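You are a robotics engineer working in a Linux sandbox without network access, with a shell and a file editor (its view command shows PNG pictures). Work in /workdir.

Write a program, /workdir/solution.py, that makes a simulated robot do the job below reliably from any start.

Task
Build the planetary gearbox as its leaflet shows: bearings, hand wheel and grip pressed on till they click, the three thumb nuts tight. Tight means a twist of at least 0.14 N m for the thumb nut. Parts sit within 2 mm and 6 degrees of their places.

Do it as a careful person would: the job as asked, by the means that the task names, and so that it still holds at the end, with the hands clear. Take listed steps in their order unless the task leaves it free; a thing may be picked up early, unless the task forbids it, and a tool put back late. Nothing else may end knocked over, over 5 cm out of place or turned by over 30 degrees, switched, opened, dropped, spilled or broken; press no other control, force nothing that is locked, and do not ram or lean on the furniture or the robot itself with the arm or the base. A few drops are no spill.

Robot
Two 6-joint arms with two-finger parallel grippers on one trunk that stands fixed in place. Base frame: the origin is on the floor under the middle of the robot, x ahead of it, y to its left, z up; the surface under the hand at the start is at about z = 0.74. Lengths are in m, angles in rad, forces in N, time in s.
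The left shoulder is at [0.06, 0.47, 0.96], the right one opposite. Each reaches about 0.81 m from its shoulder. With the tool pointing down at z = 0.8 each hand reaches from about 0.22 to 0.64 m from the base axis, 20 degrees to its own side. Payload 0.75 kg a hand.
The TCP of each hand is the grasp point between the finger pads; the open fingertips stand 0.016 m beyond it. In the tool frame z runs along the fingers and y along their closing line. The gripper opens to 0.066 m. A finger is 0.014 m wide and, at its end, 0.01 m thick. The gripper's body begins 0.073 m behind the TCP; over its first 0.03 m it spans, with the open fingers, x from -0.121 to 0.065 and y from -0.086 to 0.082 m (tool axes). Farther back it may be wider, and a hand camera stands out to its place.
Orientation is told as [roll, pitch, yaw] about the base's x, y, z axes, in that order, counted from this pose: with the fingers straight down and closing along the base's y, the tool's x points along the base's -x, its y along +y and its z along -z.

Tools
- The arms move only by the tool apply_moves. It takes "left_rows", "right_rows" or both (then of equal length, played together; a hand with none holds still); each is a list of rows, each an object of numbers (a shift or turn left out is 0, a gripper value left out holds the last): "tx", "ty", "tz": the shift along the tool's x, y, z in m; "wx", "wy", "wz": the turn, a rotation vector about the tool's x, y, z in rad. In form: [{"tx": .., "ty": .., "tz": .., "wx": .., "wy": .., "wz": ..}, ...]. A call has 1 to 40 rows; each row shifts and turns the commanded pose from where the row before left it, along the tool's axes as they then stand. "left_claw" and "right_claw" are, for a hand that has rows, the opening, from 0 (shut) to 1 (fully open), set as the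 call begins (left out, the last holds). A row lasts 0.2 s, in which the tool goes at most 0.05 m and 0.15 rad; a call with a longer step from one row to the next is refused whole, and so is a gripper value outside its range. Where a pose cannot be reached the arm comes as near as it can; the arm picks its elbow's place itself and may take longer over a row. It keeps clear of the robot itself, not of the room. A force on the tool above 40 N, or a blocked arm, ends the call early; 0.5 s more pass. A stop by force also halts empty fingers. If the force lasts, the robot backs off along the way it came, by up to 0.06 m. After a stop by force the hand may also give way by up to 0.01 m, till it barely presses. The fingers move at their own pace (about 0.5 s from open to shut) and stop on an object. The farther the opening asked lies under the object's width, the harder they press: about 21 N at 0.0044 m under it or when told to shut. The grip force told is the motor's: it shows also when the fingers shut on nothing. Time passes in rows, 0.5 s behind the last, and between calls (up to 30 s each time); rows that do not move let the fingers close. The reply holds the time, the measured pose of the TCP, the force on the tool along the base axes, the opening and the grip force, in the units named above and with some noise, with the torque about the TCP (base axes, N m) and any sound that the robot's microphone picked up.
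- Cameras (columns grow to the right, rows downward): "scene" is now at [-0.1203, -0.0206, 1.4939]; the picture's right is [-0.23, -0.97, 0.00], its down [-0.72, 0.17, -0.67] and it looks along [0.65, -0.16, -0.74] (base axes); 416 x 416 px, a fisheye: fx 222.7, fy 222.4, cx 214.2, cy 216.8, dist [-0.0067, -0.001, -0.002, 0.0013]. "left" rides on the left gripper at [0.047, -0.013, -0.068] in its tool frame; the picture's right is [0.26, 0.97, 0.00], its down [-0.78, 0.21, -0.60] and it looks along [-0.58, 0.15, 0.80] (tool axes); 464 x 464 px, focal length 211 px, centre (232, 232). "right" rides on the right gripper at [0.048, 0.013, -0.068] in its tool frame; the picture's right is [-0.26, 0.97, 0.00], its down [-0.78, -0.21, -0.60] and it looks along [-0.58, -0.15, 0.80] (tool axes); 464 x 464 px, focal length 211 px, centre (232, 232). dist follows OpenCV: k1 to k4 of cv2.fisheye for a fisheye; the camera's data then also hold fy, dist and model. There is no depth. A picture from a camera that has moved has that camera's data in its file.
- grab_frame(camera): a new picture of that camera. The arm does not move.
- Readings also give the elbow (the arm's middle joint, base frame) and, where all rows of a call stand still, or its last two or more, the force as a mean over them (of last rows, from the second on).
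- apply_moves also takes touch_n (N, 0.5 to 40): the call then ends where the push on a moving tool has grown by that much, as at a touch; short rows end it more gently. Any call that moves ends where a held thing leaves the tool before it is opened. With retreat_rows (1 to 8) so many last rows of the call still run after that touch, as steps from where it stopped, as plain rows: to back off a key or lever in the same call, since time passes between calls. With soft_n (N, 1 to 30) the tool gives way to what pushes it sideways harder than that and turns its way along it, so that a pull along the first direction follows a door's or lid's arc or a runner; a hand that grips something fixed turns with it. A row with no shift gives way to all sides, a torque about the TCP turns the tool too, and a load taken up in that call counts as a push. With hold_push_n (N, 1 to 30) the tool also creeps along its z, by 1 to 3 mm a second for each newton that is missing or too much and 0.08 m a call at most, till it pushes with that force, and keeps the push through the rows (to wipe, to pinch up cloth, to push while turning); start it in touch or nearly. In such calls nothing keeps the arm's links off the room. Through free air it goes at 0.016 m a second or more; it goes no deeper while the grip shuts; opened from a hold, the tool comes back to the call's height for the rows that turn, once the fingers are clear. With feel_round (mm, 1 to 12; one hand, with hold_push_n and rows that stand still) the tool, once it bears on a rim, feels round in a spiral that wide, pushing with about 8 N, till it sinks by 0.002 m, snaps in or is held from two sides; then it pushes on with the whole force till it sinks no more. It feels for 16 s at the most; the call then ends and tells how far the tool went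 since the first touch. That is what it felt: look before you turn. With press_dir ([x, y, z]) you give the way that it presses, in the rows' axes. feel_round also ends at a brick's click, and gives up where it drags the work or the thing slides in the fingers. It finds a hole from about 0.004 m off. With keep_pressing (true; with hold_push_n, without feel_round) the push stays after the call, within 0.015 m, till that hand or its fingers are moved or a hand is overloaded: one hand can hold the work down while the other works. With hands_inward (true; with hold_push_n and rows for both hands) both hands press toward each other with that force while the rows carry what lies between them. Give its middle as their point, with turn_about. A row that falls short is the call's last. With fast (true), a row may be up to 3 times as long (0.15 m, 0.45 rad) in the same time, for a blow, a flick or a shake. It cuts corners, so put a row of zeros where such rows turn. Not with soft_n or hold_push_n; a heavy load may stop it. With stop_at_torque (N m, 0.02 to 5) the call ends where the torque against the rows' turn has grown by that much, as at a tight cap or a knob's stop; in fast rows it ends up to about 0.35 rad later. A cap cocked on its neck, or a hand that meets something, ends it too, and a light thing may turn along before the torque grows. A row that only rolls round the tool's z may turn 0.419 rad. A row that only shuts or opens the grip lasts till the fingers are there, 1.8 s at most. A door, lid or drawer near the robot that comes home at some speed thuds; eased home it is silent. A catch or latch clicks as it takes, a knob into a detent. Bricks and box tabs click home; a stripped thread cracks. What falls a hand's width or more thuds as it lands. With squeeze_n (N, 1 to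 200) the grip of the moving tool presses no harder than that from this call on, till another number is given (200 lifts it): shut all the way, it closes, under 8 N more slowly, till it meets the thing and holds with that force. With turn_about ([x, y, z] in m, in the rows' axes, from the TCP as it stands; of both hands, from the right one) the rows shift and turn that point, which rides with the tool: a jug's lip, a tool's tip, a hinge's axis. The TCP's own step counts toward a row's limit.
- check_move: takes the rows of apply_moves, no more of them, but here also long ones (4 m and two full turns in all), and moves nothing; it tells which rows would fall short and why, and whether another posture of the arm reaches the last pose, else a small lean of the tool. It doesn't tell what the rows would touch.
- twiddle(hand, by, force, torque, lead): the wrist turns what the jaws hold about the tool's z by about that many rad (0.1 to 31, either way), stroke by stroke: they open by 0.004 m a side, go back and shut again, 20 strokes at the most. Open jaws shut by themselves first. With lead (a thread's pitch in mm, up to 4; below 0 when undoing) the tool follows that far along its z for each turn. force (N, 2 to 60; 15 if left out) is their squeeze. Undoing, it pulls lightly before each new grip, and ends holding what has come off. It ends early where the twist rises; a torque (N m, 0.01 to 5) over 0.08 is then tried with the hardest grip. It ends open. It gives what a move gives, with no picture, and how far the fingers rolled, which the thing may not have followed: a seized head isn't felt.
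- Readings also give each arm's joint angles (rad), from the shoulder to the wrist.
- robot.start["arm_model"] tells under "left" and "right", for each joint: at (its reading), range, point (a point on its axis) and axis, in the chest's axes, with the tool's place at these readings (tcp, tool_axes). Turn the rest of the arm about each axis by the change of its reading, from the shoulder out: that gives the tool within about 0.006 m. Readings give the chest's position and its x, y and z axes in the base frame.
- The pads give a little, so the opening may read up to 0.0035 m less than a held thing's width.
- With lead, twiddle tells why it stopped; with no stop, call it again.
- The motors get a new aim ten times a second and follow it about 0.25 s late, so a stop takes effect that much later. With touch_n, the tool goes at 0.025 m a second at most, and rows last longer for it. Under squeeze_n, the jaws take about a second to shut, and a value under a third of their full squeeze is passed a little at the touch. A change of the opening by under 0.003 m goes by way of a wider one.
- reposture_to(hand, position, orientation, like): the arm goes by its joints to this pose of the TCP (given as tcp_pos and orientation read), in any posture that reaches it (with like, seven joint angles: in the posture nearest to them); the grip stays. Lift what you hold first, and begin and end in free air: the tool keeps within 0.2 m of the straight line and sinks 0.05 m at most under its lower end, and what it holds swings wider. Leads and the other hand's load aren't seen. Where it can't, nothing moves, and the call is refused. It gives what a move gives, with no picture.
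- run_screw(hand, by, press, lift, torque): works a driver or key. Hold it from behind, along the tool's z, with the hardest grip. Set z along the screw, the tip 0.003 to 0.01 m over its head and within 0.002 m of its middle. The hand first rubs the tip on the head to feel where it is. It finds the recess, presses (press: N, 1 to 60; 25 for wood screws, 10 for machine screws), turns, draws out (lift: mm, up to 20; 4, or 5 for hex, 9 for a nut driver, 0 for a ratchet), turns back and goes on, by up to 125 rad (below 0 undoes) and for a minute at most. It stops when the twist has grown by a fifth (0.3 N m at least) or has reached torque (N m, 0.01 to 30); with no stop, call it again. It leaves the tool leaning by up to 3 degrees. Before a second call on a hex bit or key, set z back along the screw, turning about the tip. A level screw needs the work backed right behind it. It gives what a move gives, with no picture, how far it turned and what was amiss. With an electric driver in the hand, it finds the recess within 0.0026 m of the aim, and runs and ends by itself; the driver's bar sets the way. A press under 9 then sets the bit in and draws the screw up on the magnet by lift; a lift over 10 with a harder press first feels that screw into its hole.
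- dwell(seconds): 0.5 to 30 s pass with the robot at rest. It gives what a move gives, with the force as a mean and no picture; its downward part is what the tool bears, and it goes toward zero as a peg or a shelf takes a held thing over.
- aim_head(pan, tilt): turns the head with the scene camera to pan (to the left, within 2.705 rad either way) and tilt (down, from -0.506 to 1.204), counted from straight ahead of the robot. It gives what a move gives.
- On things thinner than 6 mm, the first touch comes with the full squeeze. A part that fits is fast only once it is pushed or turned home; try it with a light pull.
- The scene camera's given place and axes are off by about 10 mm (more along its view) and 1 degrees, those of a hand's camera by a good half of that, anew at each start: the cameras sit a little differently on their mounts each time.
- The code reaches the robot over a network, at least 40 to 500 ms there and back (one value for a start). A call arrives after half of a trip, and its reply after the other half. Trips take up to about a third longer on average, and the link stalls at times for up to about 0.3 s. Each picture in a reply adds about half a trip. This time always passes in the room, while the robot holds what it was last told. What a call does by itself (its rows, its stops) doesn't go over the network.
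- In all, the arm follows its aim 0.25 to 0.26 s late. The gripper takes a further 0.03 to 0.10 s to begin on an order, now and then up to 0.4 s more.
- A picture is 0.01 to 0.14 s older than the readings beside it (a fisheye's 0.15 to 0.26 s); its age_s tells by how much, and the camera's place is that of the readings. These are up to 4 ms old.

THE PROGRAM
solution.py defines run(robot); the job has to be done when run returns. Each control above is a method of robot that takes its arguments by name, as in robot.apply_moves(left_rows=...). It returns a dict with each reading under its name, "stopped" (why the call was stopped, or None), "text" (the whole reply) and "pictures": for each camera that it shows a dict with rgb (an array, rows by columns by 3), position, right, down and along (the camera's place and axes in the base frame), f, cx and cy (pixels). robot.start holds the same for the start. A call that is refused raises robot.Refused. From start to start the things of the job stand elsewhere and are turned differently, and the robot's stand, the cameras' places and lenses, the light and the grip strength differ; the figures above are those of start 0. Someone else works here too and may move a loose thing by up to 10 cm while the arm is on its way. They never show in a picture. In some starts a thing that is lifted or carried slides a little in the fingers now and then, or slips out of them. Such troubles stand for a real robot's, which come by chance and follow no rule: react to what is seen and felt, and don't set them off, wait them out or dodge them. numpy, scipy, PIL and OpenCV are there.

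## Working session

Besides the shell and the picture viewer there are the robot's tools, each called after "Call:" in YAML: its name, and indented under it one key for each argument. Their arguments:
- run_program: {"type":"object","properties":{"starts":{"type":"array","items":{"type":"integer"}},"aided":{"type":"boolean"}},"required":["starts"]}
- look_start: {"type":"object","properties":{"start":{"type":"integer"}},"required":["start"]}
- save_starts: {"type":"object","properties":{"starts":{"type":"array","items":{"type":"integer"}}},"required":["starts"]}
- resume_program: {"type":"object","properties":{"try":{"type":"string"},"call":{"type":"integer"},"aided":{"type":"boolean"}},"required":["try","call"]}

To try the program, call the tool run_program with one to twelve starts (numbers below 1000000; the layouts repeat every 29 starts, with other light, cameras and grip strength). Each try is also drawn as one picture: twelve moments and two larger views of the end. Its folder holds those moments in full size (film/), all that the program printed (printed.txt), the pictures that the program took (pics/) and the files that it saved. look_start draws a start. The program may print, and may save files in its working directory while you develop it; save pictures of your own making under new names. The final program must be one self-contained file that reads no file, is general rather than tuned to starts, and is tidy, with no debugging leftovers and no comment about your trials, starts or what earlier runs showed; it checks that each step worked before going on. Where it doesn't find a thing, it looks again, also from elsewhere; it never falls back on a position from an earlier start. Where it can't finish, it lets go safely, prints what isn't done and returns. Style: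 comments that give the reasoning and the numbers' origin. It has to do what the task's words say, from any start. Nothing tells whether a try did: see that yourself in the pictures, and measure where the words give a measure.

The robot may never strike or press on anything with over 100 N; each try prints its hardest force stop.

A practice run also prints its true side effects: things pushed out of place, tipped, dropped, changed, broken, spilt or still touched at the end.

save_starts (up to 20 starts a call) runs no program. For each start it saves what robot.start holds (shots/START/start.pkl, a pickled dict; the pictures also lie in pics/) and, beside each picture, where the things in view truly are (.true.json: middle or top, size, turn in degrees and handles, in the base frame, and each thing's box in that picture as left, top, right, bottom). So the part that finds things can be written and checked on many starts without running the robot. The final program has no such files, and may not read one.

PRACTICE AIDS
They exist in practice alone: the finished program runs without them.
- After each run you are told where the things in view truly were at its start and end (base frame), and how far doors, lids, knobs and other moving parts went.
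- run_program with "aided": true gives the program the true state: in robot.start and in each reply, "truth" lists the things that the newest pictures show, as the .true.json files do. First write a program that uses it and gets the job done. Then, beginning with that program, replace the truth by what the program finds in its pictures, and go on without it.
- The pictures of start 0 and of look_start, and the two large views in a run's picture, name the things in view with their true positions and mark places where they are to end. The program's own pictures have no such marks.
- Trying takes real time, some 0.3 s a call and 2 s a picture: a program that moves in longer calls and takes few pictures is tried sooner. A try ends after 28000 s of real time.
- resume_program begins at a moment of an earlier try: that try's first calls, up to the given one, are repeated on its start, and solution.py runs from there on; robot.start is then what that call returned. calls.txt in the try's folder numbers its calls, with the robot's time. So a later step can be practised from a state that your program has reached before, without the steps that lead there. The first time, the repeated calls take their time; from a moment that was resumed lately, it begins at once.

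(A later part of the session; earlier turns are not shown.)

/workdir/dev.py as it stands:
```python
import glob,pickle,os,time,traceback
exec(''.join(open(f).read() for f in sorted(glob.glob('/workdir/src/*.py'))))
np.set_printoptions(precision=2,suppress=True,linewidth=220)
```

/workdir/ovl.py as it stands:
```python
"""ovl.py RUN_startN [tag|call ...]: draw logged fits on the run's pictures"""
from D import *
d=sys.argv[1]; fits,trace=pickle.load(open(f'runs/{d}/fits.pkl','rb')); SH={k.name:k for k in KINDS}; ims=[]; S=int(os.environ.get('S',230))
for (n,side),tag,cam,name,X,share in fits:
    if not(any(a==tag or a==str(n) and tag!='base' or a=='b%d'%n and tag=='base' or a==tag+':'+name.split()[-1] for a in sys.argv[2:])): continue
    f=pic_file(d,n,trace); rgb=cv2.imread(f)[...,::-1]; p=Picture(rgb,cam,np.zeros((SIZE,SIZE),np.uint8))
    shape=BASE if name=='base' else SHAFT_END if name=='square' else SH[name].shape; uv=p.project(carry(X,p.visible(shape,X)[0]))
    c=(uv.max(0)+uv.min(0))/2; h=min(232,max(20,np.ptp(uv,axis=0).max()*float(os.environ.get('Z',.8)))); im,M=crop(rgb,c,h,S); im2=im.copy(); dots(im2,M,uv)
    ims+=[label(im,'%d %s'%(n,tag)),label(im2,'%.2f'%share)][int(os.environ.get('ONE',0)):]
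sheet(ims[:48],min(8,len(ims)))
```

```bash
cd /workdir; cat src/g_find*; sed -n 1,290p src/h_job.py
```

```text
# ---------------------------------------------------------------- finding the mat and the parts

TABLE_TINT = np.array([0.09, -0.06, 0.12])  # the grey table beside the tan mat, as tint() tells them


def find_mat(shots, base):
    """The rectangle that holds the most of the colour that lies round the base."""
    out = np.linalg.norm(GROUND - base[:2, 3], axis=2)
    votes, views = np.zeros(out.shape), np.full(out.shape, 0.1)
    for group in shots:  # each camera has its own colour cast
        maps = (overhead(arm.picture(*shot), MAT) for arm, *shot in group)
        maps = [(logs[..., 0] - logs[..., 2], seen) for logs, seen in maps]
        tan = np.median(np.concatenate([warm[seen & (out > 0.085) & (out < 0.105)] for warm, seen in maps]))
        for warm, seen in maps:
            votes += seen * np.clip(1 + 2 * (warm - tan) / (TABLE_TINT[2] - TABLE_TINT[1]), -1, 1)
            views += seen
    found, offsets = [], np.dstack(np.mgrid[-70:71, -130:131]) * 2 * CELL
    for yaw in np.arange(-0.2, 0.2, 0.006):
        inside = (np.abs(offsets @ turn(2, yaw)[:2, :2]) < MAT_SIZE / 2).all(2)
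        score = correlate((votes / views)[::2, ::2], inside / inside.sum())
        found.append((score.max(), yaw, GROUND[::2, ::2][np.unravel_index(score.argmax(), score.shape)]))
    _, yaw, middle = max(found, key=lambda rectangle: rectangle[0])
    return shift(*middle, MAT) @ turn(2, yaw)


class Survey:
    """A picture laid on the plane of the parts' middles and sorted by colour."""

    HEIGHT = MAT + 6 * MM

    def __init__(self, picture, bench):
        self.eye, self.bench = picture.camera[:3, 3], bench
        logs, seen = overhead(picture, self.HEIGHT)
        below = self.onto(np.dstack([GROUND, np.full(seen.shape, self.HEIGHT)]), MAT)
        self.inside = bench.inside(np.dstack([below, np.zeros(seen.shape)]))
        self.seen = seen & bench.region & ~self.paint(bench.gearbox, bench.base, 4 * MM)
        ground = self.seen & (self.inside > -0.03)
        tints = tint(logs)
        plain = tints - (self.inside < 0)[..., None] * TABLE_TINT
        usual = np.median(plain[ground][::5], axis=0) if ground.any() else np.zeros(3)
        # The light falls unevenly, so brightness counts from the middle value within 45 mm.
        coarse = np.where(self.seen, plain[..., 0] - usual[0], 0)[::4, ::4]
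        local = cv2.medianBlur(np.clip(128 + 100 * coarse, 78, 178).astype(np.uint8), 15) / 100 - 1.28
        light = plain[..., 0] - usual[0] - cv2.resize(local, seen.shape[::-1])
        _, red, blue = (tints - usual).transpose(2, 0, 1)
        on_mat = self.inside > 3 * MM
        grey = (np.abs(red + 0.06) < 0.12) & (np.abs(blue - 0.11) < 0.12) & (blue - red > 0.11 * on_mat)
        seal = ((red > 0.17) & (blue > -0.1)).astype(np.uint8)
        # Each limit lies about midway between the part's colour and the nearest other, as the pictures show them.
        masks = {
            "gold": (blue < -0.3) | (blue < -0.1) & (light > 0.35),
            "red": (red > 0.45) & (blue > -0.15),
            "seal": cv2.dilate(cv2.morphologyEx(seal, cv2.MORPH_CLOSE, np.ones((9, 9))), np.ones((3, 3))) > 0,
            "teal": (red < -0.35) & (blue < -0.55 * red),
            "blue": (red < -0.12) & (blue > 0.28) & (blue > -0.55 * red),
            "black": (light < np.where(on_mat, np.where(grey, -0.2, -0.6), -0.35)) & (blue > -0.1) & (red < 0.25) & (red > -0.25),
            "white": grey & ((light > 0.2) | on_mat & (light > -0.15))}
        self.masks = {colour: mask & self.seen for colour, mask in masks.items()}

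    def onto(self, points, height):
        """Where the rays to these points meet a level plane."""
        return self.eye[:2] + (points - self.eye)[..., :2] * (height - self.eye[2]) / (points - self.eye)[..., 2:]

    def paint(self, shape, X, margin=0.0, corner=(0, 0), size=GROUND.shape[:2]):
        """The cells that a shape at X covers, in a window of the plane."""
        def fill(circles, value):
            cells = (self.onto(carry(X, circles), self.HEIGHT) - GROUND[0, 0]) / CELL - corner
            cv2.fillConvexPoly(mask, cv2.convexHull(np.round(8 * cells[:, ::-1]).astype(np.int32)), value, shift=3)

        mask, circle = np.zeros(size, np.uint8), np.c_[polar(1, YAWS[::2]), np.zeros(18)]
        for x, y, low, high, radius, bore in shape.solids:
            fill(np.vstack([circle * (radius + margin - CELL / 2) + [x, y, z] for z in (low, high)]), 1)
            if shape is RING.shape:  # only the ring's bore is wide enough to show the ground
                fill(circle * bore + [x, y, (low + high) / 2], 0)
        return mask > 0

    def match(self, kind, X, reach):
        """Slide a part's silhouette by up to that many cells: its colour should fill it and end at it. Returns the
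        best agreement (1 at most), the pose there, and the share of the silhouette that the picture shows."""
        half = int((kind.radius + 0.8 * kind.height) / CELL) + 6
        middle = np.round((self.onto(X[:3, 3], self.HEIGHT) - GROUND[0, 0]) / CELL).astype(int)
        body = self.paint(kind.shape, X, corner=middle - half, size=(2 * half + 1,) * 2)
        out = cv2.distanceTransform((~body).view(np.uint8), cv2.DIST_L2, 3)
        band = (out > 1.5) & (out < 5.5)
        window = np.float32([[1, 0, half + reach - middle[1]], [0, 1, half + reach - middle[0]]])
        colour, seen = (cv2.warpAffine(mask.view(np.uint8), window, (2 * (half + reach) + 1,) * 2, flags=0)
                        for mask in (self.masks[kind.colour], self.seen))
        kernel = body / (body.sum() + 1) - 1.5 * band / (band.sum() + 1)
        score = cv2.matchTemplate(np.where(seen, colour, 0.3).astype(np.float32), kernel.astype(np.float32), cv2.TM_CCORR)
        i, j = np.unravel_index(score.argmax(), score.shape)
        shown = (seen[i:i + len(body), j:j + len(body)] * body).sum() / (body.sum() + 1)
        return score[i, j], shift((i - reach) * CELL, (j - reach) * CELL) @ X, shown

    def patches(self, kind):
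        """The middles of the few patches of a kind's colour that are most nearly of its size."""
        cells = int((kind.radius + 0.016) / (2 * CELL))
        out = np.hypot(*np.mgrid[-cells:cells + 1, -cells:cells + 1]) * 2 * CELL - kind.radius
        disc, band = out < 0, (out > 6 * MM) & (out < 15 * MM)
        mask = cv2.blur(self.masks[kind.colour].astype(np.float32), (3, 3))[::2, ::2]
        score = correlate(mask, disc / disc.sum() - 1.5 * band / band.sum())
        for _ in range(kind.count + 3):
            point = GROUND[::2, ::2][np.unravel_index(score.argmax(), score.shape)]
            if score.max() < (0.1 if kind.radius > 0.04 else 0.25):  # ring and carrier fill a third of their disc
                break
            score[np.square(GROUND[::2, ::2] - point).sum(2) < (kind.radius + 8 * MM) ** 2] = 0
            yield point

    def parts(self, kinds):
        """The parts that the picture seems to show."""
        found = []
        for kind in kinds:
            for point in self.patches(kind):
                tries = [self.match(kind, X, 4 + int(kind.radius / 0.005))
                         for X in self.bench.attitudes(kind, point, coarse=True)]
                score, X, _ = max(tries, key=lambda guess: guess[0] - 0.05 * (tilt(guess[1]) > 1))
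                score, X, _ = self.match(kind, self.bench.settle(kind, X), 3)
                found.append(Part(kind, X, score, np.linalg.norm(X[:3, 3] - self.eye)))
        return found


def note(picture, bench):
    """Bring the loose parts and the bare ground up to date with a picture; the nearer picture counts."""
    survey, fitted = Survey(picture, bench), [seat.kind for seat in bench.fitted]
    parts = survey.parts([kind for kind in KINDS if fitted.count(kind) < kind.count])
    for part in bench.loose:
        score, X, shown = survey.match(part.kind, part.pose, 8)
        distance = np.linalg.norm(X[:3, 3] - survey.eye)
        if shown > 0.9 and (distance < part.distance + 0.02 or score < 0.1 and distance < 0.3):
            part = Part(part.kind, X, score, distance)
        parts.append(part)
    bench.loose = []
    for part in sorted(parts, key=lambda part: -part.score):
        # Bits of a large part look like small ones, so a doubtful small part leaves room for a larger.
        taken = [other for other in bench.loose if other.score > 0.8 or other.kind.radius >= part.kind.radius]
        taken += [mirage for mirage in bench.mirages if mirage.kind is part.kind and part.score < 0.8]
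        wanted = part.score > 0.35 and sum(other.kind is part.kind for other in bench.loose) < part.kind.count + 3
        if wanted and not any(part.overlaps(other) for other in taken):
            bench.loose.append(part)
    near = survey.seen & (np.square(GROUND - survey.eye[:2]).sum(2) < 0.22 ** 2)
    clutter = cv2.morphologyEx(np.any(list(survey.masks.values()), 0).view(np.uint8), cv2.MORPH_OPEN, np.ones((2, 2)))
    for part in bench.loose:
        if part.score > 0.7:
            clutter[survey.paint(part.kind.shape, part.pose, 3 * MM)] = 0
    bench.clutter[near] = clutter[near]


def locate(picture, part, bench):
    """Fit a part that lies within 6 mm of where it was thought to be, however it rests."""
    kind, others = part.kind, bench.things(part.middle, 0.06, part)
    poses, fits = bench.attitudes(kind, part.middle), []
    for low, high in ((-1, 0.01), (0.01, 1), (1, 3), (3, 4)):  # level, leaning, on its side, on its head
        group = [X for X in poses if low < tilt(X) <= high]
        for X in picture.search(kind.shape, group, lattice(6 * MM, 1 * MM, LEVEL), 3, others) if group else ():
            sway = 0.08 if high == 1 else 0.01
            trust = weights(sway, sway, 0.1, 3 * MM, 3 * MM, 2 * MM + kind.perch)
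            fits.append(picture.fit(kind.shape, bench.settle(kind, X), trust, (4, 3, 2, 2), others))
    # Parts mostly stand level, so a picture has to speak clearly for anything else.
    return max(fits, key=lambda fit: fit.support * (1 - 0.1 * (tilt(fit.pose) > 0.09) - 0.1 * (tilt(fit.pose) > 2.6)))


# ---------------------------------------------------------------- the job

TRAVEL = 0.90  # what hangs from the hand at this height clears the gearbox
HOVER = 8 * MM
TIGHT = 0.21  # N m: the 0.14 that the task asks for, and the 0.07 that the wrist's friction adds to the reading
STROKE = 2.85  # the wrist rolls this far either way
LEAD = 1.25 * MM * STROKE / np.pi  # how far a stroke takes a nut down its M8 thread


class GiveUp(Exception):
    """The job cannot go on."""


class Job:
    def __init__(self, robot):
        self.link, self.bench = Link(robot), Bench()
        self.arms = [Arm(self.link, side) for side in ("left", "right")]
        self.arm = self.held = None  # the arm at work, and its part with the pose in the tool's frame

    # ------------------------------------------------------------ looking round

    def park(self, arm):
        """Out to the arm's own side, clear of the other arm and of the mat."""
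        point = np.array([0.32, -0.44 * arm.sense, 1.0])
        arm.travel(hand_pose(point, heading(point - arm.shoulder), 0.3), 0.95, FULL_OPENING)

    def use(self, arm):
        if self.arm not in (None, arm):
            self.park(self.arm)
        self.arm = arm

    def tour(self, arm, poses):
        """A shot (arm, picture, joint readings, opening) from each pose."""
        self.use(arm)
        arm.travel(poses[0], TRAVEL, FULL_OPENING)
        shots = []
        for X in poses:
            arm.glide([X, X])
            shots.append((arm, arm.snap(), arm.joints, arm.width))
        return shots

    def overview(self, arm, lap):
        """Shots of an arm's half of the table; later laps look from nearer and from other sides."""
        ys = {"left": (0.44, 0.18), "right": (-0.34, -0.08)}[arm.side]
        aims = [(0.35, ys[0]), (0.55, ys[0]), (0.55, ys[1]), (0.35, ys[1])]
        if lap:
            ys = np.linspace(ys[0], 0.05, 4)
            aims = [(x, y) for x, way in ((0.31, 1), (0.46, -1), (0.61, 1)) for y in ys[::way]]
        views = [(np.r_[aim, MAT], 0.24 if lap else 0.28, (0, 0.5, -0.5)[lap % 3]) for aim in aims]
        if self.bench.mat is None:  # with the wall's place unknown, the hand keeps square to it
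            return self.tour(arm, [arm.view(point, distance) for point, distance, _ in views])
        return self.tour(arm, [self.viewpoint(arm, *view) for view in views])

    def search(self, lap):
        self.bench.mirages = []
        for arm in sorted(self.arms, key=lambda arm: arm is not self.arm):
            for _, *shot in self.overview(arm, lap):
                note(arm.picture(*shot), self.bench)

    def take_bearings(self):
        """Measure the cameras' mounts and the joints' errors, and find the base, the mat and the parts."""
        bench, mounts = self.bench, [arm.mount for arm in self.arms]
        self.park(self.arms[1])
        for lap in range(3):
            overview, fingers = [], []
            for arm, mount in zip(self.arms, mounts):
                shots = self.overview(arm, lap)
                fit = sight_fingers(np.mean([rgb for _, rgb, *_ in shots], 0), mount, arm.width)
                arm.offsets, arm.sag, arm.mount = np.zeros(6), np.zeros(2), inv(fit.pose) @ mount
                overview, fingers = overview + shots, fingers + [(mount, fit)]
            base = shift(*max((spot_base(arm.picture(*shot)) for arm, *shot in overview), key=lambda spot: spot[0])[1], MAT)
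            shots = []
            for arm in self.arms[::-1]:  # views that differ in every joint: distance, swing, pitch and roll
                views = [arm.view(base[:3, 3] + UP * 0.02, *view) for view in (
                    (0.2, 0, 0, -1.1), (0.17, -0.5, 0.3, -0.5), (0.24, 0, 0.5, 0), (0.17, 0, 0, 0),
                    (0.22, 0.5, 0.3, 0.5), (0.18, 0, 0, 1.1), (0.26, 0.3, 0.15, -0.3), (0.2, -0.3, 0.1, 0.6))]
                shots += self.tour(arm, [raised(X, max(0.0, 0.86 - X[2, 3])) for X in views])
            bench.base = measure_arms(self.arms, shots, fingers, base)
            if bench.base is not None:
                bench.lay_out(find_mat([[shot for shot in overview + shots[::3] if shot[0] is arm] for arm in self.arms],
                                       bench.base))
                for arm, *shot in shots[2::4] + overview:
                    note(arm.picture(*shot), bench)
                return
        raise GiveUp("the base was not found")

    def viewpoint(self, arm, point, distance, swing=0.0, pitch=0.0):
        """A view of a point that keeps the hand clear, if need be with less swing and more pitch."""
        views = []
        for share, more in ((1, 0), (1, 0.2), (0, 0), (0, 0.2), (1, 0.4), (0, 0.4), (0, 0.6)):
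            X = arm.view(point, distance, swing * share, pitch + more)
            while self.bench.room(X, FULL_OPENING) < 12 * MM:
                X = raised(X, 0.01)
            views.append((max(0, self.bench.trespass(X)) + (not arm.reaches(X, 0.2)), X))
            if views[-1][0] == 0:
                break
        return min(views, key=lambda view: view[0])[1]

    def find(self, seat):
        """A loose part for a seat, as a close picture has just shown it. A doubtful one has to wait till the table
        has been searched for a better."""
        bench, kind, fitter = self.bench, seat.kind, self.fitter(seat)
        for lap, enough in enumerate((1.3, 1.1, 0.95)):
            if lap:
                self.search(lap)
            for _ in range(6):
                parts = [part for part in bench.loose if part.kind is kind]
                if not parts:
                    break
                part = max(parts, key=lambda part: min(part.score, 0.8) - 0.05 * tilt(part.pose)
                           - 0.15 * np.linalg.norm(part.middle - fitter.shoulder)
                           - 0.25 * sum(np.hypot(*(X[:2, 3] - part.middle[:2])) < 0.02 for X in bench.spurned))
                arm = fitter if needed_pitch(fitter, part.middle) < 0.5 else min(
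                    self.arms, key=lambda arm: np.linalg.norm(part.middle - arm.shoulder))
                self.use(arm)
                arm.travel(self.viewpoint(arm, part.middle, 0.17, (0, 0.4, -0.4)[lap]), TRAVEL, FULL_OPENING)
                picture, aim = arm.look(), part.middle
                note(picture, bench)
                near = [part for part in bench.loose if part.kind is kind and np.linalg.norm(part.middle - aim) < 0.03]
                for part in sorted(near, key=lambda part: np.linalg.norm(part.middle - aim)):
                    fit = locate(picture, part, bench)
                    if fit.share > 0.35 and fit.share + part.score > enough:
                        part.pose, part.score = bench.grounded(kind, fit.pose, picture), 1.0
                        bench.remove(part)
                        bench.loose.append(part)
                        return part
                    bench.discard(part)
        raise GiveUp(f"no {kind.name} was found")

    def fitter(self, seat):
        """The arm that has to lean the least at a seat."""
        return min(self.arms, key=lambda arm: needed_pitch(arm, carry(self.bench.place(seat), UP * 0.02)))

    def see_held(self, picture, first=False):
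        """Find how the part sits in the fingers. The pads fix it across, but it may slide and pivot on them. After
        the first sight, a poor one changes nothing, and one that agrees with it is averaged in."""
        arm, held, kind = self.arm, self.held, self.held.kind
        if not -5 * MM < arm.width - span(kind, held.pose) < 4 * MM:
            raise Mishap(f"the fingers' opening does not fit the {kind.name}")
        pad, guess = arm.tool @ shift(*PAD), arm.tool @ held.pose
        trust = weights_in(pad, guess, 0.015, 0.04, 0.02 if kind is CARRIER else 0.1, 2 * MM, 0.4 * MM, 2 * MM)
        for steps in (4, 11):  # a part that has caught on its pin may have pivoted by 0.9 rad
            pivots = [pad @ turn(1, 0.08 * step) @ inv(pad) @ guess for step in range(-steps, steps + 1)]
            slides = picture.search(kind.shape, pivots, lattice(6 * MM, 1 * MM, pad[:3, ::2].T), 3)
            fit = max([picture.fit(kind.shape, guess, trust, (4, 3, 2, 2))]
                      + [picture.fit(kind.shape, X, trust, (3, 2, 2)) for X in slides],
                      key=lambda fit: fit.support * (1 - min(0.2, np.linalg.norm(gap(fit.pose, guess)[:3]))))
            if fit.share > (0.5 if first else 0.7 * held.score):
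                break
        if first and fit.share < 0.3:
            raise Mishap(f"the {kind.name} does not show between the fingers")
        if kind.radius < 0.015:  # the plane between the pads tells a small part's distance better than its size does
            across, middle = pad[:3, 1], Part(kind, fit.pose).middle
            fit.pose = slid(fit.pose, picture.camera[:3, 3], middle, across, across @ pad[:3, 3], 0.8)
        change = gap(fit.pose, guess)
        if first or fit.share > 0.7 * held.score:
            agrees = not first and np.linalg.norm(change[:3]) < 0.05 and np.linalg.norm(change[3:]) < 1.5 * MM
            held.pose = inv(arm.tool) @ nudge(guess, change * (0.4 if agrees else 1))
            held.score = max(fit.share, held.score * (not first))
        return fit

    def see_base(self, picture):
        """Follow the base. The pose is kept as this arm sees it here, with what error its calibration has left.
        The posts mirror their surroundings, which falsifies a single picture's yaw by up to a degree, so the yaw
        changes slowly unless a search shows clearly that the base has been turned, dragged or moved."""
        bench, start = self.bench, level(self.bench.base, MAT)
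        others = [(self.held.kind.shape, self.arm.tool @ self.held.pose)] if self.held else []
        trust = weights(0.002, 0.002, 0.0025 if self.held else 0.008, 3 * MM, 3 * MM, 0.4 * MM)
        fit = picture.fit(bench.gearbox, start, trust, (8, 6, 4, 3, 2, 2), others)
        trust[2, 2] = 1 / 0.03 ** 2
        for reach, spin in ((0, 0.2), (0.015, 0.3), (0.11, 1.05)):
            if reach and fit.share > 0.45:
                break
            places = picture.search(bench.gearbox, [start], lattice(reach, reach / 30, LEVEL), 2, others) if reach else [
                level(fit.pose, fit.pose[2, 3])]
            for X in places:
                spun = [X @ turn(2, angle) for angle in np.arange(-spin, spin, 0.025)]
                X, = picture.search(bench.gearbox, spun, lattice(3 * MM, 1.5 * MM, LEVEL) if reach else STILL, 1, others)
                better = picture.fit(bench.gearbox, X, trust, (4, 3, 2, 2), others)
                if better.support > fit.support + 6:
                    fit = better
        if fit.share < 0.35:
            raise Mishap("the base does not show where it was")
        bench.base = level(fit.pose, fit.pose[2, 3])
        return fit

    def observe(self, seat=None):
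        """Bring the held part and the base up to date; also the grip's seat, since the wheel is free to turn."""
        picture = self.arm.look()
        if self.held:
            self.see_held(picture)
        self.see_base(picture)
        if seat and seat.kind is GRIP:
            fit = self.sight(picture, self.bench.fitted[-1])
            if fit.share > 0.45:
                seat.pose = shift(*carry(inv(self.bench.base) @ fit.pose, np.r_[CRANK, 10] * MM))
        return picture

    # ------------------------------------------------------------ taking and setting down

    def plan(self, part, seat):
        """The arm, tool pose and opening to take a part with: straight for its seat if that can be done, else for
        setting it down upright within the reach of the arm that works at the seat."""
        bench, kind, best = self.bench, part.kind, (np.inf,)
        spots, sequels = bench.spots(kind, self.fitter(seat)), {}
        for cramped in (False, True):
            for pitch in sorted(PITCHES[12:15:2].tolist() + PITCHES[1::2].tolist() + [0.85], key=abs):
                if best[0] < 1.5 * cramped + 0.5 * abs(pitch) + 0.3:
                    break
                for arm in self.arms:
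                    for cost, X, opening in bench.grasps(arm, part, pitch, cramped)[:8]:
                        in_hand, cost = gripped(part, X), cost + 1.5 * cramped + 0.1 * (arm is not self.arm)
                        if cost > best[0]:
                            break
                        key = arm, *np.round(np.r_[in_hand[:3, 2] * 10, in_hand[:2, 3] * 50]), kind is WHEEL and cost
                        if key not in sequels:
                            sequels[key] = bench.placing(arm, seat, in_hand)[0]
                            if sequels[key] == np.inf and cost + 1 < best[0]:
                                sequels[key] = 1 + bench.setting(arm, kind, in_hand, spots)[0]
                        best = min(best, (cost + sequels[key], arm, X, opening), key=lambda way: way[0])
        if best[0] == np.inf:
            bench.discard(part)
            raise Mishap(f"no hand can get at this {kind.name}")
        return best[1:]

    def grasp(self, part, arm, X, opening):
        """Take a part with the tool at X, which follows the part as closer pictures correct its pose."""
        kind, handle, least = part.kind, carry(inv(part.pose) @ X, PAD), X[2, 3] - 2.5 * MM
        self.use(arm)
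        arm.travel(raised(X, 0.046), TRAVEL, opening)
        for attempt in range(4):
            before = part.pose
            self.see_loose(arm.look(), part)
            X = follow_part(part, before, handle) @ X
            X[2, 3] = max(X[2, 3], least)
            if attempt and np.hypot(*(X - arm.tool)[:2, 3]) < 1.5 * MM:
                break
            arm.arrive(raised(X, 0.022), 1 * MM, 2)
        self.bench.spurned.append(X)  # until the grasp is seen to hold
        if arm.lower(X[2, 3]) > 4 * MM:
            raise Mishap(f"the fingers did not get down beside the {kind.name}")
        arm.grip(0, 3)
        self.held = Part(kind, gripped(part, arm.tool))
        if arm.rise(0.04):
            raise Mishap(f"the {kind.name} did not come up")
        self.see_held(arm.look(), first=True)
        self.held.pose = righted(kind, self.held.pose)
        self.bench.remove(part)
        self.bench.spurned.pop()

    def see_loose(self, picture, part):
        kind, sway = part.kind, 0.01 if upright(part.pose) else 0.05
        others = self.bench.things(part.middle, 0.06, part)
        trust = weights(sway, sway, 0.05, 4 * MM, 4 * MM, 1.5 * MM + kind.perch / 2)
        fit = max((picture.fit(kind.shape, X, trust, (4, 3, 2, 2), others, part.pose)
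                   for X in picture.search(kind.shape, [part.pose], lattice(10 * MM, 0.7 * MM, LEVEL), 3, others)),
                  key=lambda fit: fit.support)
        if fit.share < 0.35:
            raise Mishap(f"the {kind.name} is no longer where it was")
        part.pose = self.bench.grounded(kind, fit.pose, picture)
        return fit

    def let_go(self):
        """Open the fingers well clear of the part, and lift them off it."""
        self.arm.grip(self.arm.width + SLACK + 1.5 * MM, 3)
        self.held = None
        self.arm.rise(0.04)

    def set_down(self, seat):
        arm, held = self.arm, self.held
        X = self.bench.setting(arm, held.kind, held.pose, self.bench.spots(held.kind, self.fitter(seat)))[1]
        if X is None:
            raise GiveUp(f"there is no place to set the {held.kind.name} down")
        arm.travel(raised(X, 0.03), TRAVEL)
        self.see_held(arm.look())
        arm.lower(arm.tool[2, 3] - lowest(held.kind, arm.tool @ held.pose) + MAT + 0.5 * MM)
        self.bench.loose.append(Part(held.kind, arm.tool @ held.pose, 1.0, 1.0))
        self.let_go()

    def fetch(self, seat):
        """Get a part into a hand that can take it to its seat; returns the tool's pose there."""
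        for _ in range(5):
            if not self.held:
                part = self.find(seat)
                self.grasp(part, *self.plan(part, seat))
            cost, X = self.bench.placing(self.arm, seat, self.held.pose)
            if cost < np.inf:
                return X
```

```bash
cd /workdir; sed -n 290,600p src/h_job.py; cat harness.py
```

```text
                return X
            self.set_down(seat)
        raise Mishap(f"the {seat.kind.name} could not be brought into a hold that suits its seat")

    # ------------------------------------------------------------ fitting

    def aligned(self, seat, X, twist=0.0):
        """The tool pose near X at which the held part is in its seat. A tilt under 2 degrees is within both the
        picture's error and the play on a post, and is left alone."""
        have, want = X @ self.held.pose, self.bench.place(seat)
        slant = np.cross(have[:3, 2], UP)
        spin = wrap(heading(want[:, 0]) - heading(have[:, 0]), seat.kind.period) if seat.kind.period else twist
        turned = nudge(have, np.r_[slant * (np.linalg.norm(slant) > 0.035) + UP * spin, want[:3, 3] - have[:3, 3]])
        return turned @ inv(self.held.pose)

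    def offset(self, seat):
        """Where the held part is, counted from its seat."""
        return (self.arm.tool @ self.held.pose - self.bench.place(seat))[:3, 3]

    def line_up(self, seat, X):
        """Hover over the seat until the picture shows the part above it. The way down drifts outward by some
        0.6 mm, so the hand starts a little inward."""
        inward = np.r_[polar(0.4 * MM, heading(self.arm.shoulder - X[:3, 3])), 0]
        for tolerance in (0.8 * MM, 1 * MM, 1.3 * MM, 2.5 * MM):
            self.arm.arrive(shift(*inward) @ raised(X, seat.entry + HOVER))
            self.observe(seat)
            X = self.aligned(seat, X)
            if lean(X) > seat.steepest + 0.1:
                raise Mishap(f"the {seat.kind.name} has turned in the fingers")
            askew = np.linalg.norm(gap(X, self.arm.tool)[:3])
            if np.hypot(*(self.offset(seat) - inward)[:2]) < tolerance and askew < 0.035 + 5 * tolerance:
                return X
        raise Mishap(f"the {seat.kind.name} could not be lined up")

    def descend(self, seat, height, stride=6 * MM):
        """Command the held part down to that height over its seat."""
        self.arm.sink(self.arm.tool[2, 3] - self.offset(seat)[2] + height, stride)

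    def bear(self, seat, height, friction):
        """Command the held part 6 mm past a height. True if it follows, False if the hand comes to bear on something
        before the part is low enough to be let go. A stretched arm trails by up to 5 mm and is sent on again."""
        for _ in range(3):
            self.descend(seat, height - 6 * MM, 3 * MM)
            left = self.offset(seat)[2]
            if self.arm.push > friction + 3.5 and left > seat.release + 1.5 * MM:
                break
            if left < height - 3.5 * MM:
                return True
        return False

    def passes(self, seat, height, pin, friction, late):
        """Take the held part through a gate at that height. If it is caught there, turn it to and fro till the teeth
        or the square's corners mesh; the ring would only drag the planets along, so it is lifted and tried again.
        Feeling for a pin can pry a part round in the fingers, so that is left to late tries with a well bent arm."""
        arm = self.arm
        if not self.bear(seat, height, friction):
            if pin and late and arm.joints[2] > 0.9:
                arm.press(8, (0.0,) * 3, feel_round=3)
                arm.restart()
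            elif pin or seat.kind is RING:
                return False
            else:
                n = max(3, int(seat.pitch / 0.17))
                arm.press(4, np.repeat([0, 1, -1, -1, 1, 0], n) * 0.58 * seat.pitch / n, self.bench.place(seat)[:3, 3])
        self.observe()
        offset, slant = self.offset(seat), tilt(arm.tool @ self.held.pose)
        return offset[2] < height - 3.5 * MM and np.hypot(*offset[:2]) < 6 * MM and slant < 0.25

    def mount(self, seat, X):
        """Bring the held part onto its pin and let it go there. Each new try meets the teeth in another phase."""
        arm = self.arm
        arm.travel(raised(X, seat.entry + HOVER + 0.024), max(TRAVEL, X[2, 3] + seat.entry + 0.02))
        for attempt, twist in enumerate((0, 0.4, -0.6, 0.4, -0.6)):
            self.observe(seat)
            X = self.line_up(seat, self.aligned(seat, X, twist * seat.pitch))
            friction = arm.push
            if seat.kind is NUT:
                return self.start_nut(seat, friction)
            if all(self.passes(seat, *gate, friction, attempt > 1) for gate in seat.gates):
                self.descend(seat, seat.release)
                if seat.kind in (WHEEL, GRIP):
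                    arm.press(18)
                return self.let_go()
            arm.rise(seat.entry + 0.02 - self.offset(seat)[2])
            arm.sync()
        raise Mishap(f"the {seat.kind.name} would not go on")

    def start_nut(self, seat, friction):
        """Set the held nut on its post's tip, and turn it onto the thread about the post's axis."""
        self.bear(seat, seat.entry, friction)
        self.arm.press(4, (0.0,) * 2 + (0.13,) * (15 if lean(self.arm.tool) < 0.05 else 6), self.bench.place(seat)[:3, 3])
        self.arm.restart()
        self.let_go()

    def sight(self, picture, seat):
        """Fit a part that sits on a seat's pin. The height at which it belongs is given the benefit of a doubt."""
        bench, kind, X = self.bench, seat.kind, self.bench.place(seat)
        others = [(bench.gearbox, bench.base)] * (seat not in bench.fitted)
        others += [(self.held.kind.shape, self.arm.tool @ self.held.pose)] if self.held else []
        poses = [X @ turn(2, spin) for spin in (np.arange(72) * np.pi / 36 if kind is WHEEL else [0])]
        heights = np.outer(np.arange(-2 * MM, seat.entry + 4 * MM, 0.5 * MM), UP)
        play = 1 * MM if kind in (RING, GRIP) else 0.5 * MM
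        trust = weights(0.03, 0.03, 0.05, play, play, 3 * MM)
        starts = picture.search(kind.shape, poses, heights, 4, others) + picture.search(kind.shape, poses, STILL, 1, others)
        return max((picture.fit(kind.shape, Y, trust, (3, 2, 2), others) for Y in starts),
                   key=lambda fit: fit.support + 0.25 * abs(fit.support) * ((fit.pose - X)[2, 3] < 3 * MM))

    def inspect(self, seat, least=0.35):
        """The part that sits on a seat's pin, seen at 30 degrees from the vertical so that its height shows, and if
        need be from other sides; None if none shows."""
        point = carry(self.bench.place(seat), UP * seat.kind.height)
        self.use(self.arm if needed_pitch(self.arm, point) < 0.55 else self.fitter(seat))
        fits = []
        for swing in (0, 0.7, -0.7):
            self.arm.travel(self.viewpoint(self.arm, point, 0.14, swing, 0.35), TRAVEL - 0.03, FULL_OPENING)
            fit = self.sight(self.observe(), seat)
            if np.hypot(*(fit.pose - self.bench.place(seat))[:2, 3]) < 3 * MM:
                fits.append((fit.share, inv(self.bench.base) @ fit.pose))
                if fit.share > 0.55:
                    break
        share, pose = max(fits, key=lambda fit: fit[0], default=(0, None))
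        return Part(seat.kind, self.bench.base @ pose, share) if share > least else None

    def stance(self, part, point, pad, openings):
        """The arm and tool pose that bring a pad point to a point on the gearbox, clear of all else at these openings."""
        self.bench.loose.append(Part(part.kind, part.pose))
        ways = [(sum(self.bench.cost(arm, raised(X, 6 * MM), opening) for opening in openings) + 0.3 * (arm is not self.arm)
                 + 0.02 * np.linalg.norm(gap(X, arm.tool)[:3]) + 3 * pitch * (part.kind is NUT), arm, X)
                for arm in self.arms for least in [needed_pitch(arm, point)]
                for pitch in np.arange(0, min(0.5, least + 0.17), 0.05) for yaw in YAWS[::2]
                for X in [hand_pose(point, yaw, pitch) @ shift(*-pad(pitch))]]
        self.bench.loose.pop()
        cost, arm, X = min(ways, key=lambda way: way[0])
        if cost == np.inf:
            raise Mishap(f"no hand can get at the {part.kind.name}")
        return arm, X

    def approach(self, seat, arm, X, height, opening):
        """Hover that high over a tool pose on the gearbox; returns the pose as the base then shows."""
        self.use(arm)
        arm.travel(raised(X, height + 0.022 + max(0.0, MAT + 0.075 - X[2, 3])), MAT + 0.115, opening)
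        before = self.bench.place(seat)
        self.observe()
        X = shift(*(self.bench.place(seat) - before)[:3, 3]) @ X
        arm.arrive(raised(X, height), 0.8 * MM, 3, 0.02)
        return X

    def tamp(self, seat, part, force):
        """Press a part home with the fingertips, which straddle its pin. Returns how high over its seat it then is,
        as they feel it."""
        kind = part.kind
        top = carry(part.pose, UP * kind.height)
        if kind is RING:  # on the side that stands highest
            top = max(carry(part.pose, np.c_[polar(0.063, YAWS), np.full(36, kind.height)]), key=lambda point: point[2])
        wide = kind.straddle + 10 * MM * (kind.straddle > 0)
        arm, X = self.stance(part, top, lambda pitch: np.array([4 + 8 * pitch, 0, 16]) * MM, (kind.straddle, wide))
        X = self.approach(seat, arm, X, 8 * MM, wide)
        arm.grip(kind.straddle, 2)
        arm.sink(X[2, 3] + 2 * MM)
        arm.press(force, (0.0,) * 10)
        felt = (arm.tool - X)[2, 3] + top[2] - kind.height - self.bench.place(seat)[2, 3]
        if felt > 2 * MM:  # a finger may have caught on a post or on the shaft
            self.bench.spurned.append(X)
        arm.grip(wide, 1)
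        arm.rise(0.05)
        arm.sync()
        return felt

    def twist(self, angle):
        """Shut the fingers hard on a nut and turn on from that roll by small steps, until the twist is well over
        what is asked or the pads slip. Returns the twist that was kept up."""
        arm, twists = self.arm, [0.0, 0.0]
        arm.roll(angle)
        arm.grip(0, 3, squeeze_n=200)
        while len(twists) < 16 and min(twists[-2:]) < TIGHT + 0.07 and arm.width > NUT.width - 4 * MM:
            twists.append(arm.roll(angle + 0.04 * (len(twists) - 1)))
        return max(np.median(twists[k:k + 3]) for k in range(len(twists) - 2))

    def tighten(self, seat, part):
        """Run a started nut down with strokes of the wrist, under a squeeze so light that the pads slip harmlessly
        once it has seated. True if it then takes the twist. The fingertips keep 3 mm over the carrier."""
        place, wide = self.bench.place(seat), NUT.width + 5.5 * MM  # any wider, the fingers would brush the shaft
        above = np.clip((part.pose - place)[2, 3] - 0.8 * MM, 0, seat.entry)
        arm, X = self.stance(part, carry(place, UP * 10 * MM), lambda pitch: UP * (9.5 + 15 * pitch) * MM, (wide,))
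        X = self.approach(seat, arm, X, 22 * MM, wide)
        arm.lower(X[2, 3] + 0.6 * above)
        level_roll, tight = arm.sense * arm.goal[5], False
        self.probe("down lean %.2f above %.1f" % (lean(X), above * 1e3))
        for stroke in range(int(above / LEAD) + 4):
            left = max(0.0, above - stroke * LEAD)
            if left < 0.4 * LEAD and stroke:
                tight = self.twist(np.clip(level_roll, -2, 2) - 0.3) > TIGHT
                self.probe("twisted")
                arm.grip(wide, 2)
                if tight:
                    break
            arm.rest(raised(X, 0.6 * left) @ turn(2, arm.sense * arm.goal[5] - level_roll))
            arm.roll(-STROKE)
            arm.grip(0, 3, squeeze_n=8)
            arm.roll(STROKE)
            self.probe("stroke %d" % stroke)
            held = arm.width > NUT.width - 4 * MM
            arm.grip(wide, 2, squeeze_n=200)
            if not held:
                break
        arm.grip(NUT.width + SLACK, 1)
        arm.rise(0.05)
        arm.sync()
        return tight

    def finish(self, seat, clicks):
        """See to it that a part on its pin is home: low enough, clicked if it should, tight if it is a nut. Where
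        the pictures leave a doubt, the height is felt. False if it is not on, or has had to be taken off again."""
        kind, felt = seat.kind, np.inf
        for force in (10, 16, 22, None):
            part, place = self.inspect(seat), self.bench.place(seat)
            if kind is NUT:
                if part is None or self.tighten(seat, part):
                    return part is not None
                continue
            seen = part is not None and (part.pose - place)[2, 3] < 3 * MM and tilt(part.pose) < 0.06
            clicked = self.link.clicks > clicks
            if not (seen or clicked) and felt < (2 * MM if kind is BEARING and part is None else -4 * MM):
                return False
            if part is not None and kind is WHEEL:
                seat.pose = level(inv(self.bench.base) @ part.pose, seat.pose[2, 3])
            if (seen or abs(felt) < 2 * MM) and (clicked or not seat.click or not force and felt < 1 * MM):
                return True
            if part is not None and not seen and (not force or kind is RING and felt < np.inf):
                self.grasp(part, *self.plan(part, seat))
                return False
            if force:
                felt = self.tamp(seat, part or Part(kind, place), force if seat.click else force / 2)
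        raise Mishap(f"the {kind.name} does not go home")

    def recover(self, seat):
        """Get the hand free and empty. True if it still had its part and has set it down."""
        arm = self.arm
        arm.restart()
        if self.held and arm.width > 0.5 * min(self.held.kind.width, self.held.kind.height):
            arm.rise(0.05)
            arm.sync()
            try:
                self.set_down(seat)
                return True
            except Mishap as mishap:
                print(mishap)
        self.let_go()
        arm.sync()
        return False

    def build(self, seat):
        """Fit one part. One that has got away from the fingers may have fallen onto its pin."""
        clicks, placed, astray = self.link.clicks, False, False
        if seat.kind is GRIP:
            seat.pose = shift(*carry(self.bench.fitted[-1].pose, np.r_[CRANK, 10] * MM))
        for _ in range(8):
            try:
                if not placed and not (astray and self.inspect(seat, 0.55)):
                    astray = False
                    X = self.fetch(seat)
                    astray = True
                    self.mount(seat, X)
                placed = True
                if self.finish(seat, clicks):
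                    return self.bench.add(seat)
                placed = astray = False
            except Mishap as mishap:
                print(mishap)
                astray &= not self.recover(seat)
        raise GiveUp(f"the {seat.kind.name} could not be fitted")


def follow_part(part, before, handle):
    """The level motion of a part's handle since it was thought to be at that pose."""
    a, b = (carry(X, handle) for X in (before, part.pose))
    axis = 0 if part.kind is CARRIER else 2
    turned = wrap(heading(part.pose[:, axis]) - heading(before[:, axis])) if axis == 0 or lying(before) else 0
    return shift(*b) @ turn(2, turned) @ shift(*-a)


def run(robot):
    job, seats = Job(robot), leaflet()
    try:
        job.take_bearings()
        for seat in seats:
            job.build(seat)
    except (GiveUp, Mishap, robot.Refused) as trouble:
        print(f"Stopped: {trouble}. Not fitted:", ", ".join(seat.kind.name for seat in seats[len(job.bench.fitted):]))
    job.park(job.arm)
"""Development wrapper: runs src/*.py with a log (out.txt) and the fits drawn later by ovl.py (fits.pkl)."""
import os
os.environ['OMP_NUM_THREADS']='1'; os.environ['OPENBLAS_NUM_THREADS']='1'
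from dev import *
import dev,sys,resource
cv2.setNumThreads(1)
TK={'sun gear':SUN,'planet gear':PLANET,'ball bearing':BEARING,'ring gear':RING,'spacer':SPACER,'three-armed carrier':CARRIER,'thumb nut':NUT,'hand wheel':WHEEL,'crank grip':GRIP}
mm=lambda v:(np.asarray(v)*1e3).round(1)
class S: n=0; t=0; truth=None; fits=[]; job=None; pic=None; depth=0; trace=[]; tn=0; limit=1e9; cam=None; ctx={}; wall=time.time()
def log(*a): print('%4d %6.1f'%(S.n,S.t),' '*S.depth,*a)
_call=Link.call
def call(s,name,**k):
    r=_call(s,name,**k); S.n+=1; S.t=r.get('time',S.t)
    if r.get('truth'): S.truth=r['truth']; S.tn=S.n
    S.trace.append((name,{a:b for a,b in k.items() if 'rows' not in a},{a:b for a,b in r.items() if a not in('pictures','arm_model','text')}))
    if name=='grab_frame': S.pic=(S.n,k['camera'])
    extra=[l for l in r['text'].split('\n') if not l.startswith(('left_','right_','time','chest','head ','stops so','left joints','right joints','stopped in'))]
    if name!='grab_frame' and (r['stopped'] or extra): log('!',(r['stopped'] or '').replace('; the commanded pose is now the measured one','').replace('stopped in ','')[:90],str(extra)[:200])
    return r
Link.call=call
def true(kind,p):
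    if not S.truth or S.tn!=S.n: return ''
    t=min([t for t in S.truth if TK.get(t['name']) is kind],key=lambda t:np.linalg.norm(np.array(t['centre'])-p),default=None)
    if t is None or np.linalg.norm(np.subtract(t['centre'],p))>.06: return 'T(-)'
    b=[u for u in S.truth if u['name']=='gearbox base']
    rel=np.subtract(t['centre'],b[0]['centre']) if b else [9,9,9]; r=np.hypot(*rel[:2])*1e3
    return 'T(%d,%d %sf%.0f y%d t%d)'%(*mm(t['centre'][:2]),'r%.0f '%r if r<90 else '',(t['centre'][2]-t['size'][2]/2-MAT)*1e3,t['yaw'],t['tilt'])
def keep(tag,picture,name,fit): S.fits.append((S.pic,tag,picture.camera,name,fit.pose,fit.share))
_look=Arm.look
def look(a):
    p=_look(a); j=S.job; b=j.bench
    S.ctx[S.n]=dict(side=a.side,camera=p.camera,mount=a.mount,tool=a.tool,width=a.width,base=b.base,mat=b.mat,held=j.held and (j.held.kind.name,j.held.pose),fitted=[(q.kind.name,q.pose) for q in b.fitted],loose=[(q.kind.name,q.pose,q.score) for q in b.loose]); return p
Arm.look=look
def wrapm(name,after=None,before=None,owner=None):
    owner=owner or Job; f=getattr(owner,name)
    def g(*a,**k):
        if before: log(name,before(*a,**k)); S.depth+=1
        c=time.process_time()
        try: r=f(*a,**k)
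        finally:
            if before: S.depth-=1
        if after:
            m=after(r,*a,**k); c=time.process_time()-c
            if m is not None: log(name,'>',m,'cpu%.1f'%c if c>3 else '')
        return r
    setattr(owner,name,g)
deg=lambda x:round(float(np.degrees(x)),1)
def a_held(f,j,p,first=False): keep('held',p,j.held.kind.name,f); X=j.arm.tool@j.held.pose; return '%s t%.1f f%.1f sh%.2f %s%s'%(mm(j.held.pose[:3,3]),deg(tilt(X)),(X[2,3]-MAT)*1e3,f.share,'w%.1f '%(j.arm.width*1e3)*first,true(j.held.kind,X[:3,3]))
def a_base(f,j,p):
    keep('base',p,'base',f); d=gap(j.bench.base,getattr(S,'B',j.bench.base)); S.B=j.bench.base
    return '%s %.1f sh%.2f'%(mm(d[3:]),deg(d[2]),f.share) if f.share<.55 or np.linalg.norm(d[3:])>.003 or abs(d[2])>.03 else None
def a_loose(f,j,p,part): keep('loose',p,part.kind.name,f); return '%s t%.0f sh%.2f'%(mm(part.pose[:3,3]),deg(tilt(f.pose)),f.share)
def a_locate(f,p,part,b): keep('locate',p,part.kind.name,f); return '%s t%.0f sh%.2f sc%.2f %s'%(mm(f.pose[:3,3]),deg(tilt(f.pose)),f.share,part.score,true(part.kind,part.middle))
def a_sight(f,j,p,seat): keep('sight',p,seat.kind.name,f); return '%s t%.1f y%.0f sh%.2f %s'%(mm((f.pose-j.bench.place(seat))[:3,3]),deg(tilt(f.pose)),deg(heading(f.pose[:,0])),f.share,true(seat.kind,f.pose[:3,3]))
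wrapm('see_held',a_held); wrapm('see_base',a_base); wrapm('see_loose',a_loose); wrapm('locate',a_locate,owner=dev); wrapm('sight',a_sight)
def b_build(j,s):
    dump()
    if S.t>S.limit: raise GiveUp('time limit')
    return '=========== %s  cpu %.0f rss %d wall %.0f'%(s.kind.name,time.process_time(),resource.getrusage(0).ru_maxrss//1024,time.time()-S.wall)
wrapm('build',None,b_build)
wrapm('plan',lambda r,j,p,s:'%s lean%.2f z%.1f'%(r[0].side,lean(r[1]),(r[1][2,3]-MAT)*1e3))
wrapm('line_up',lambda r,j,s,X:'%s lean%.2f q2 %.2f'%(mm(j.offset(s)),lean(r),j.arm.joints[2]))
wrapm('passes',lambda r,j,s,h,p,f,l:'%s gate%.0f %s F%+.1f'%(r,h*1e3,mm(j.offset(s)),j.arm.push-f))
wrapm('twist',lambda r,j,a:'%.2f %s'%(r,[t[2][j.arm.side+'_ft_torque'][2] for t in S.trace[max(i for i,t in enumerate(S.trace) if t[1].get("squeeze_n")==200)+1:]]))
for m in('set_down','recover','search'): wrapm(m,None,lambda *a:'')
wrapm('tamp',lambda r,j,s,p,f:'%d N felt %.1f'%(f,r*1e3))
wrapm('take_bearings',lambda r,j:'base %s %.0f, %d loose: %s'%(mm(j.bench.base[:2,3]),deg(heading(j.bench.base[:,0])),len(j.bench.loose),' '.join('%s:%s'%(k.name[:4],','.join('%d'%min(99,p.score*100) for p in j.bench.loose if p.kind is k)) for k in KINDS)))
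def probe(j,tag):
    a=j.arm; T=a.link.reply[a.side+'_ft_torque'][2]; Fz=a.link.reply[a.side+'_ft_force'][2]; a.look()
    log(tag,'z%.1f'%((a.tool[2,3]-MAT)*1e3),'q5 %.2f'%a.joints[5],'w%.1f'%(a.width*1e3),'Tz',T,'Fz',Fz,true(NUT,a.tool[:3,3]),[(*mm(t['centre'][:2]).astype(int).tolist(),t['yaw']) for t in S.truth or [] if t['name']=='gearbox base'])
Job.probe=probe
_init=Job.__init__
def init(j,robot): S.job=j; _init(j,robot)
Job.__init__=init
def dump(): pickle.dump((S.fits,S.trace),open('fits.pkl','wb')); pickle.dump(S.ctx,open('ctx.pkl','wb'))
def main(robot,seats=None):
    st=dict(robot.start); st['pictures']={k:{a:b for a,b in v.items() if a!='rgb'} for k,v in st['pictures'].items()}; pickle.dump(st,open('start.pkl','wb'))
    sys.stdout=open('out.txt','w',buffering=1)
    if seats: dev.leaflet=seats
    try: dev.run(robot)
    except Exception: print(traceback.format_exc()[-1500:])
    log('end cpu %.0f wall %.0f'%(time.process_time(),time.time()-S.wall)); dump(); sys.stdout=sys.__stdout__
```

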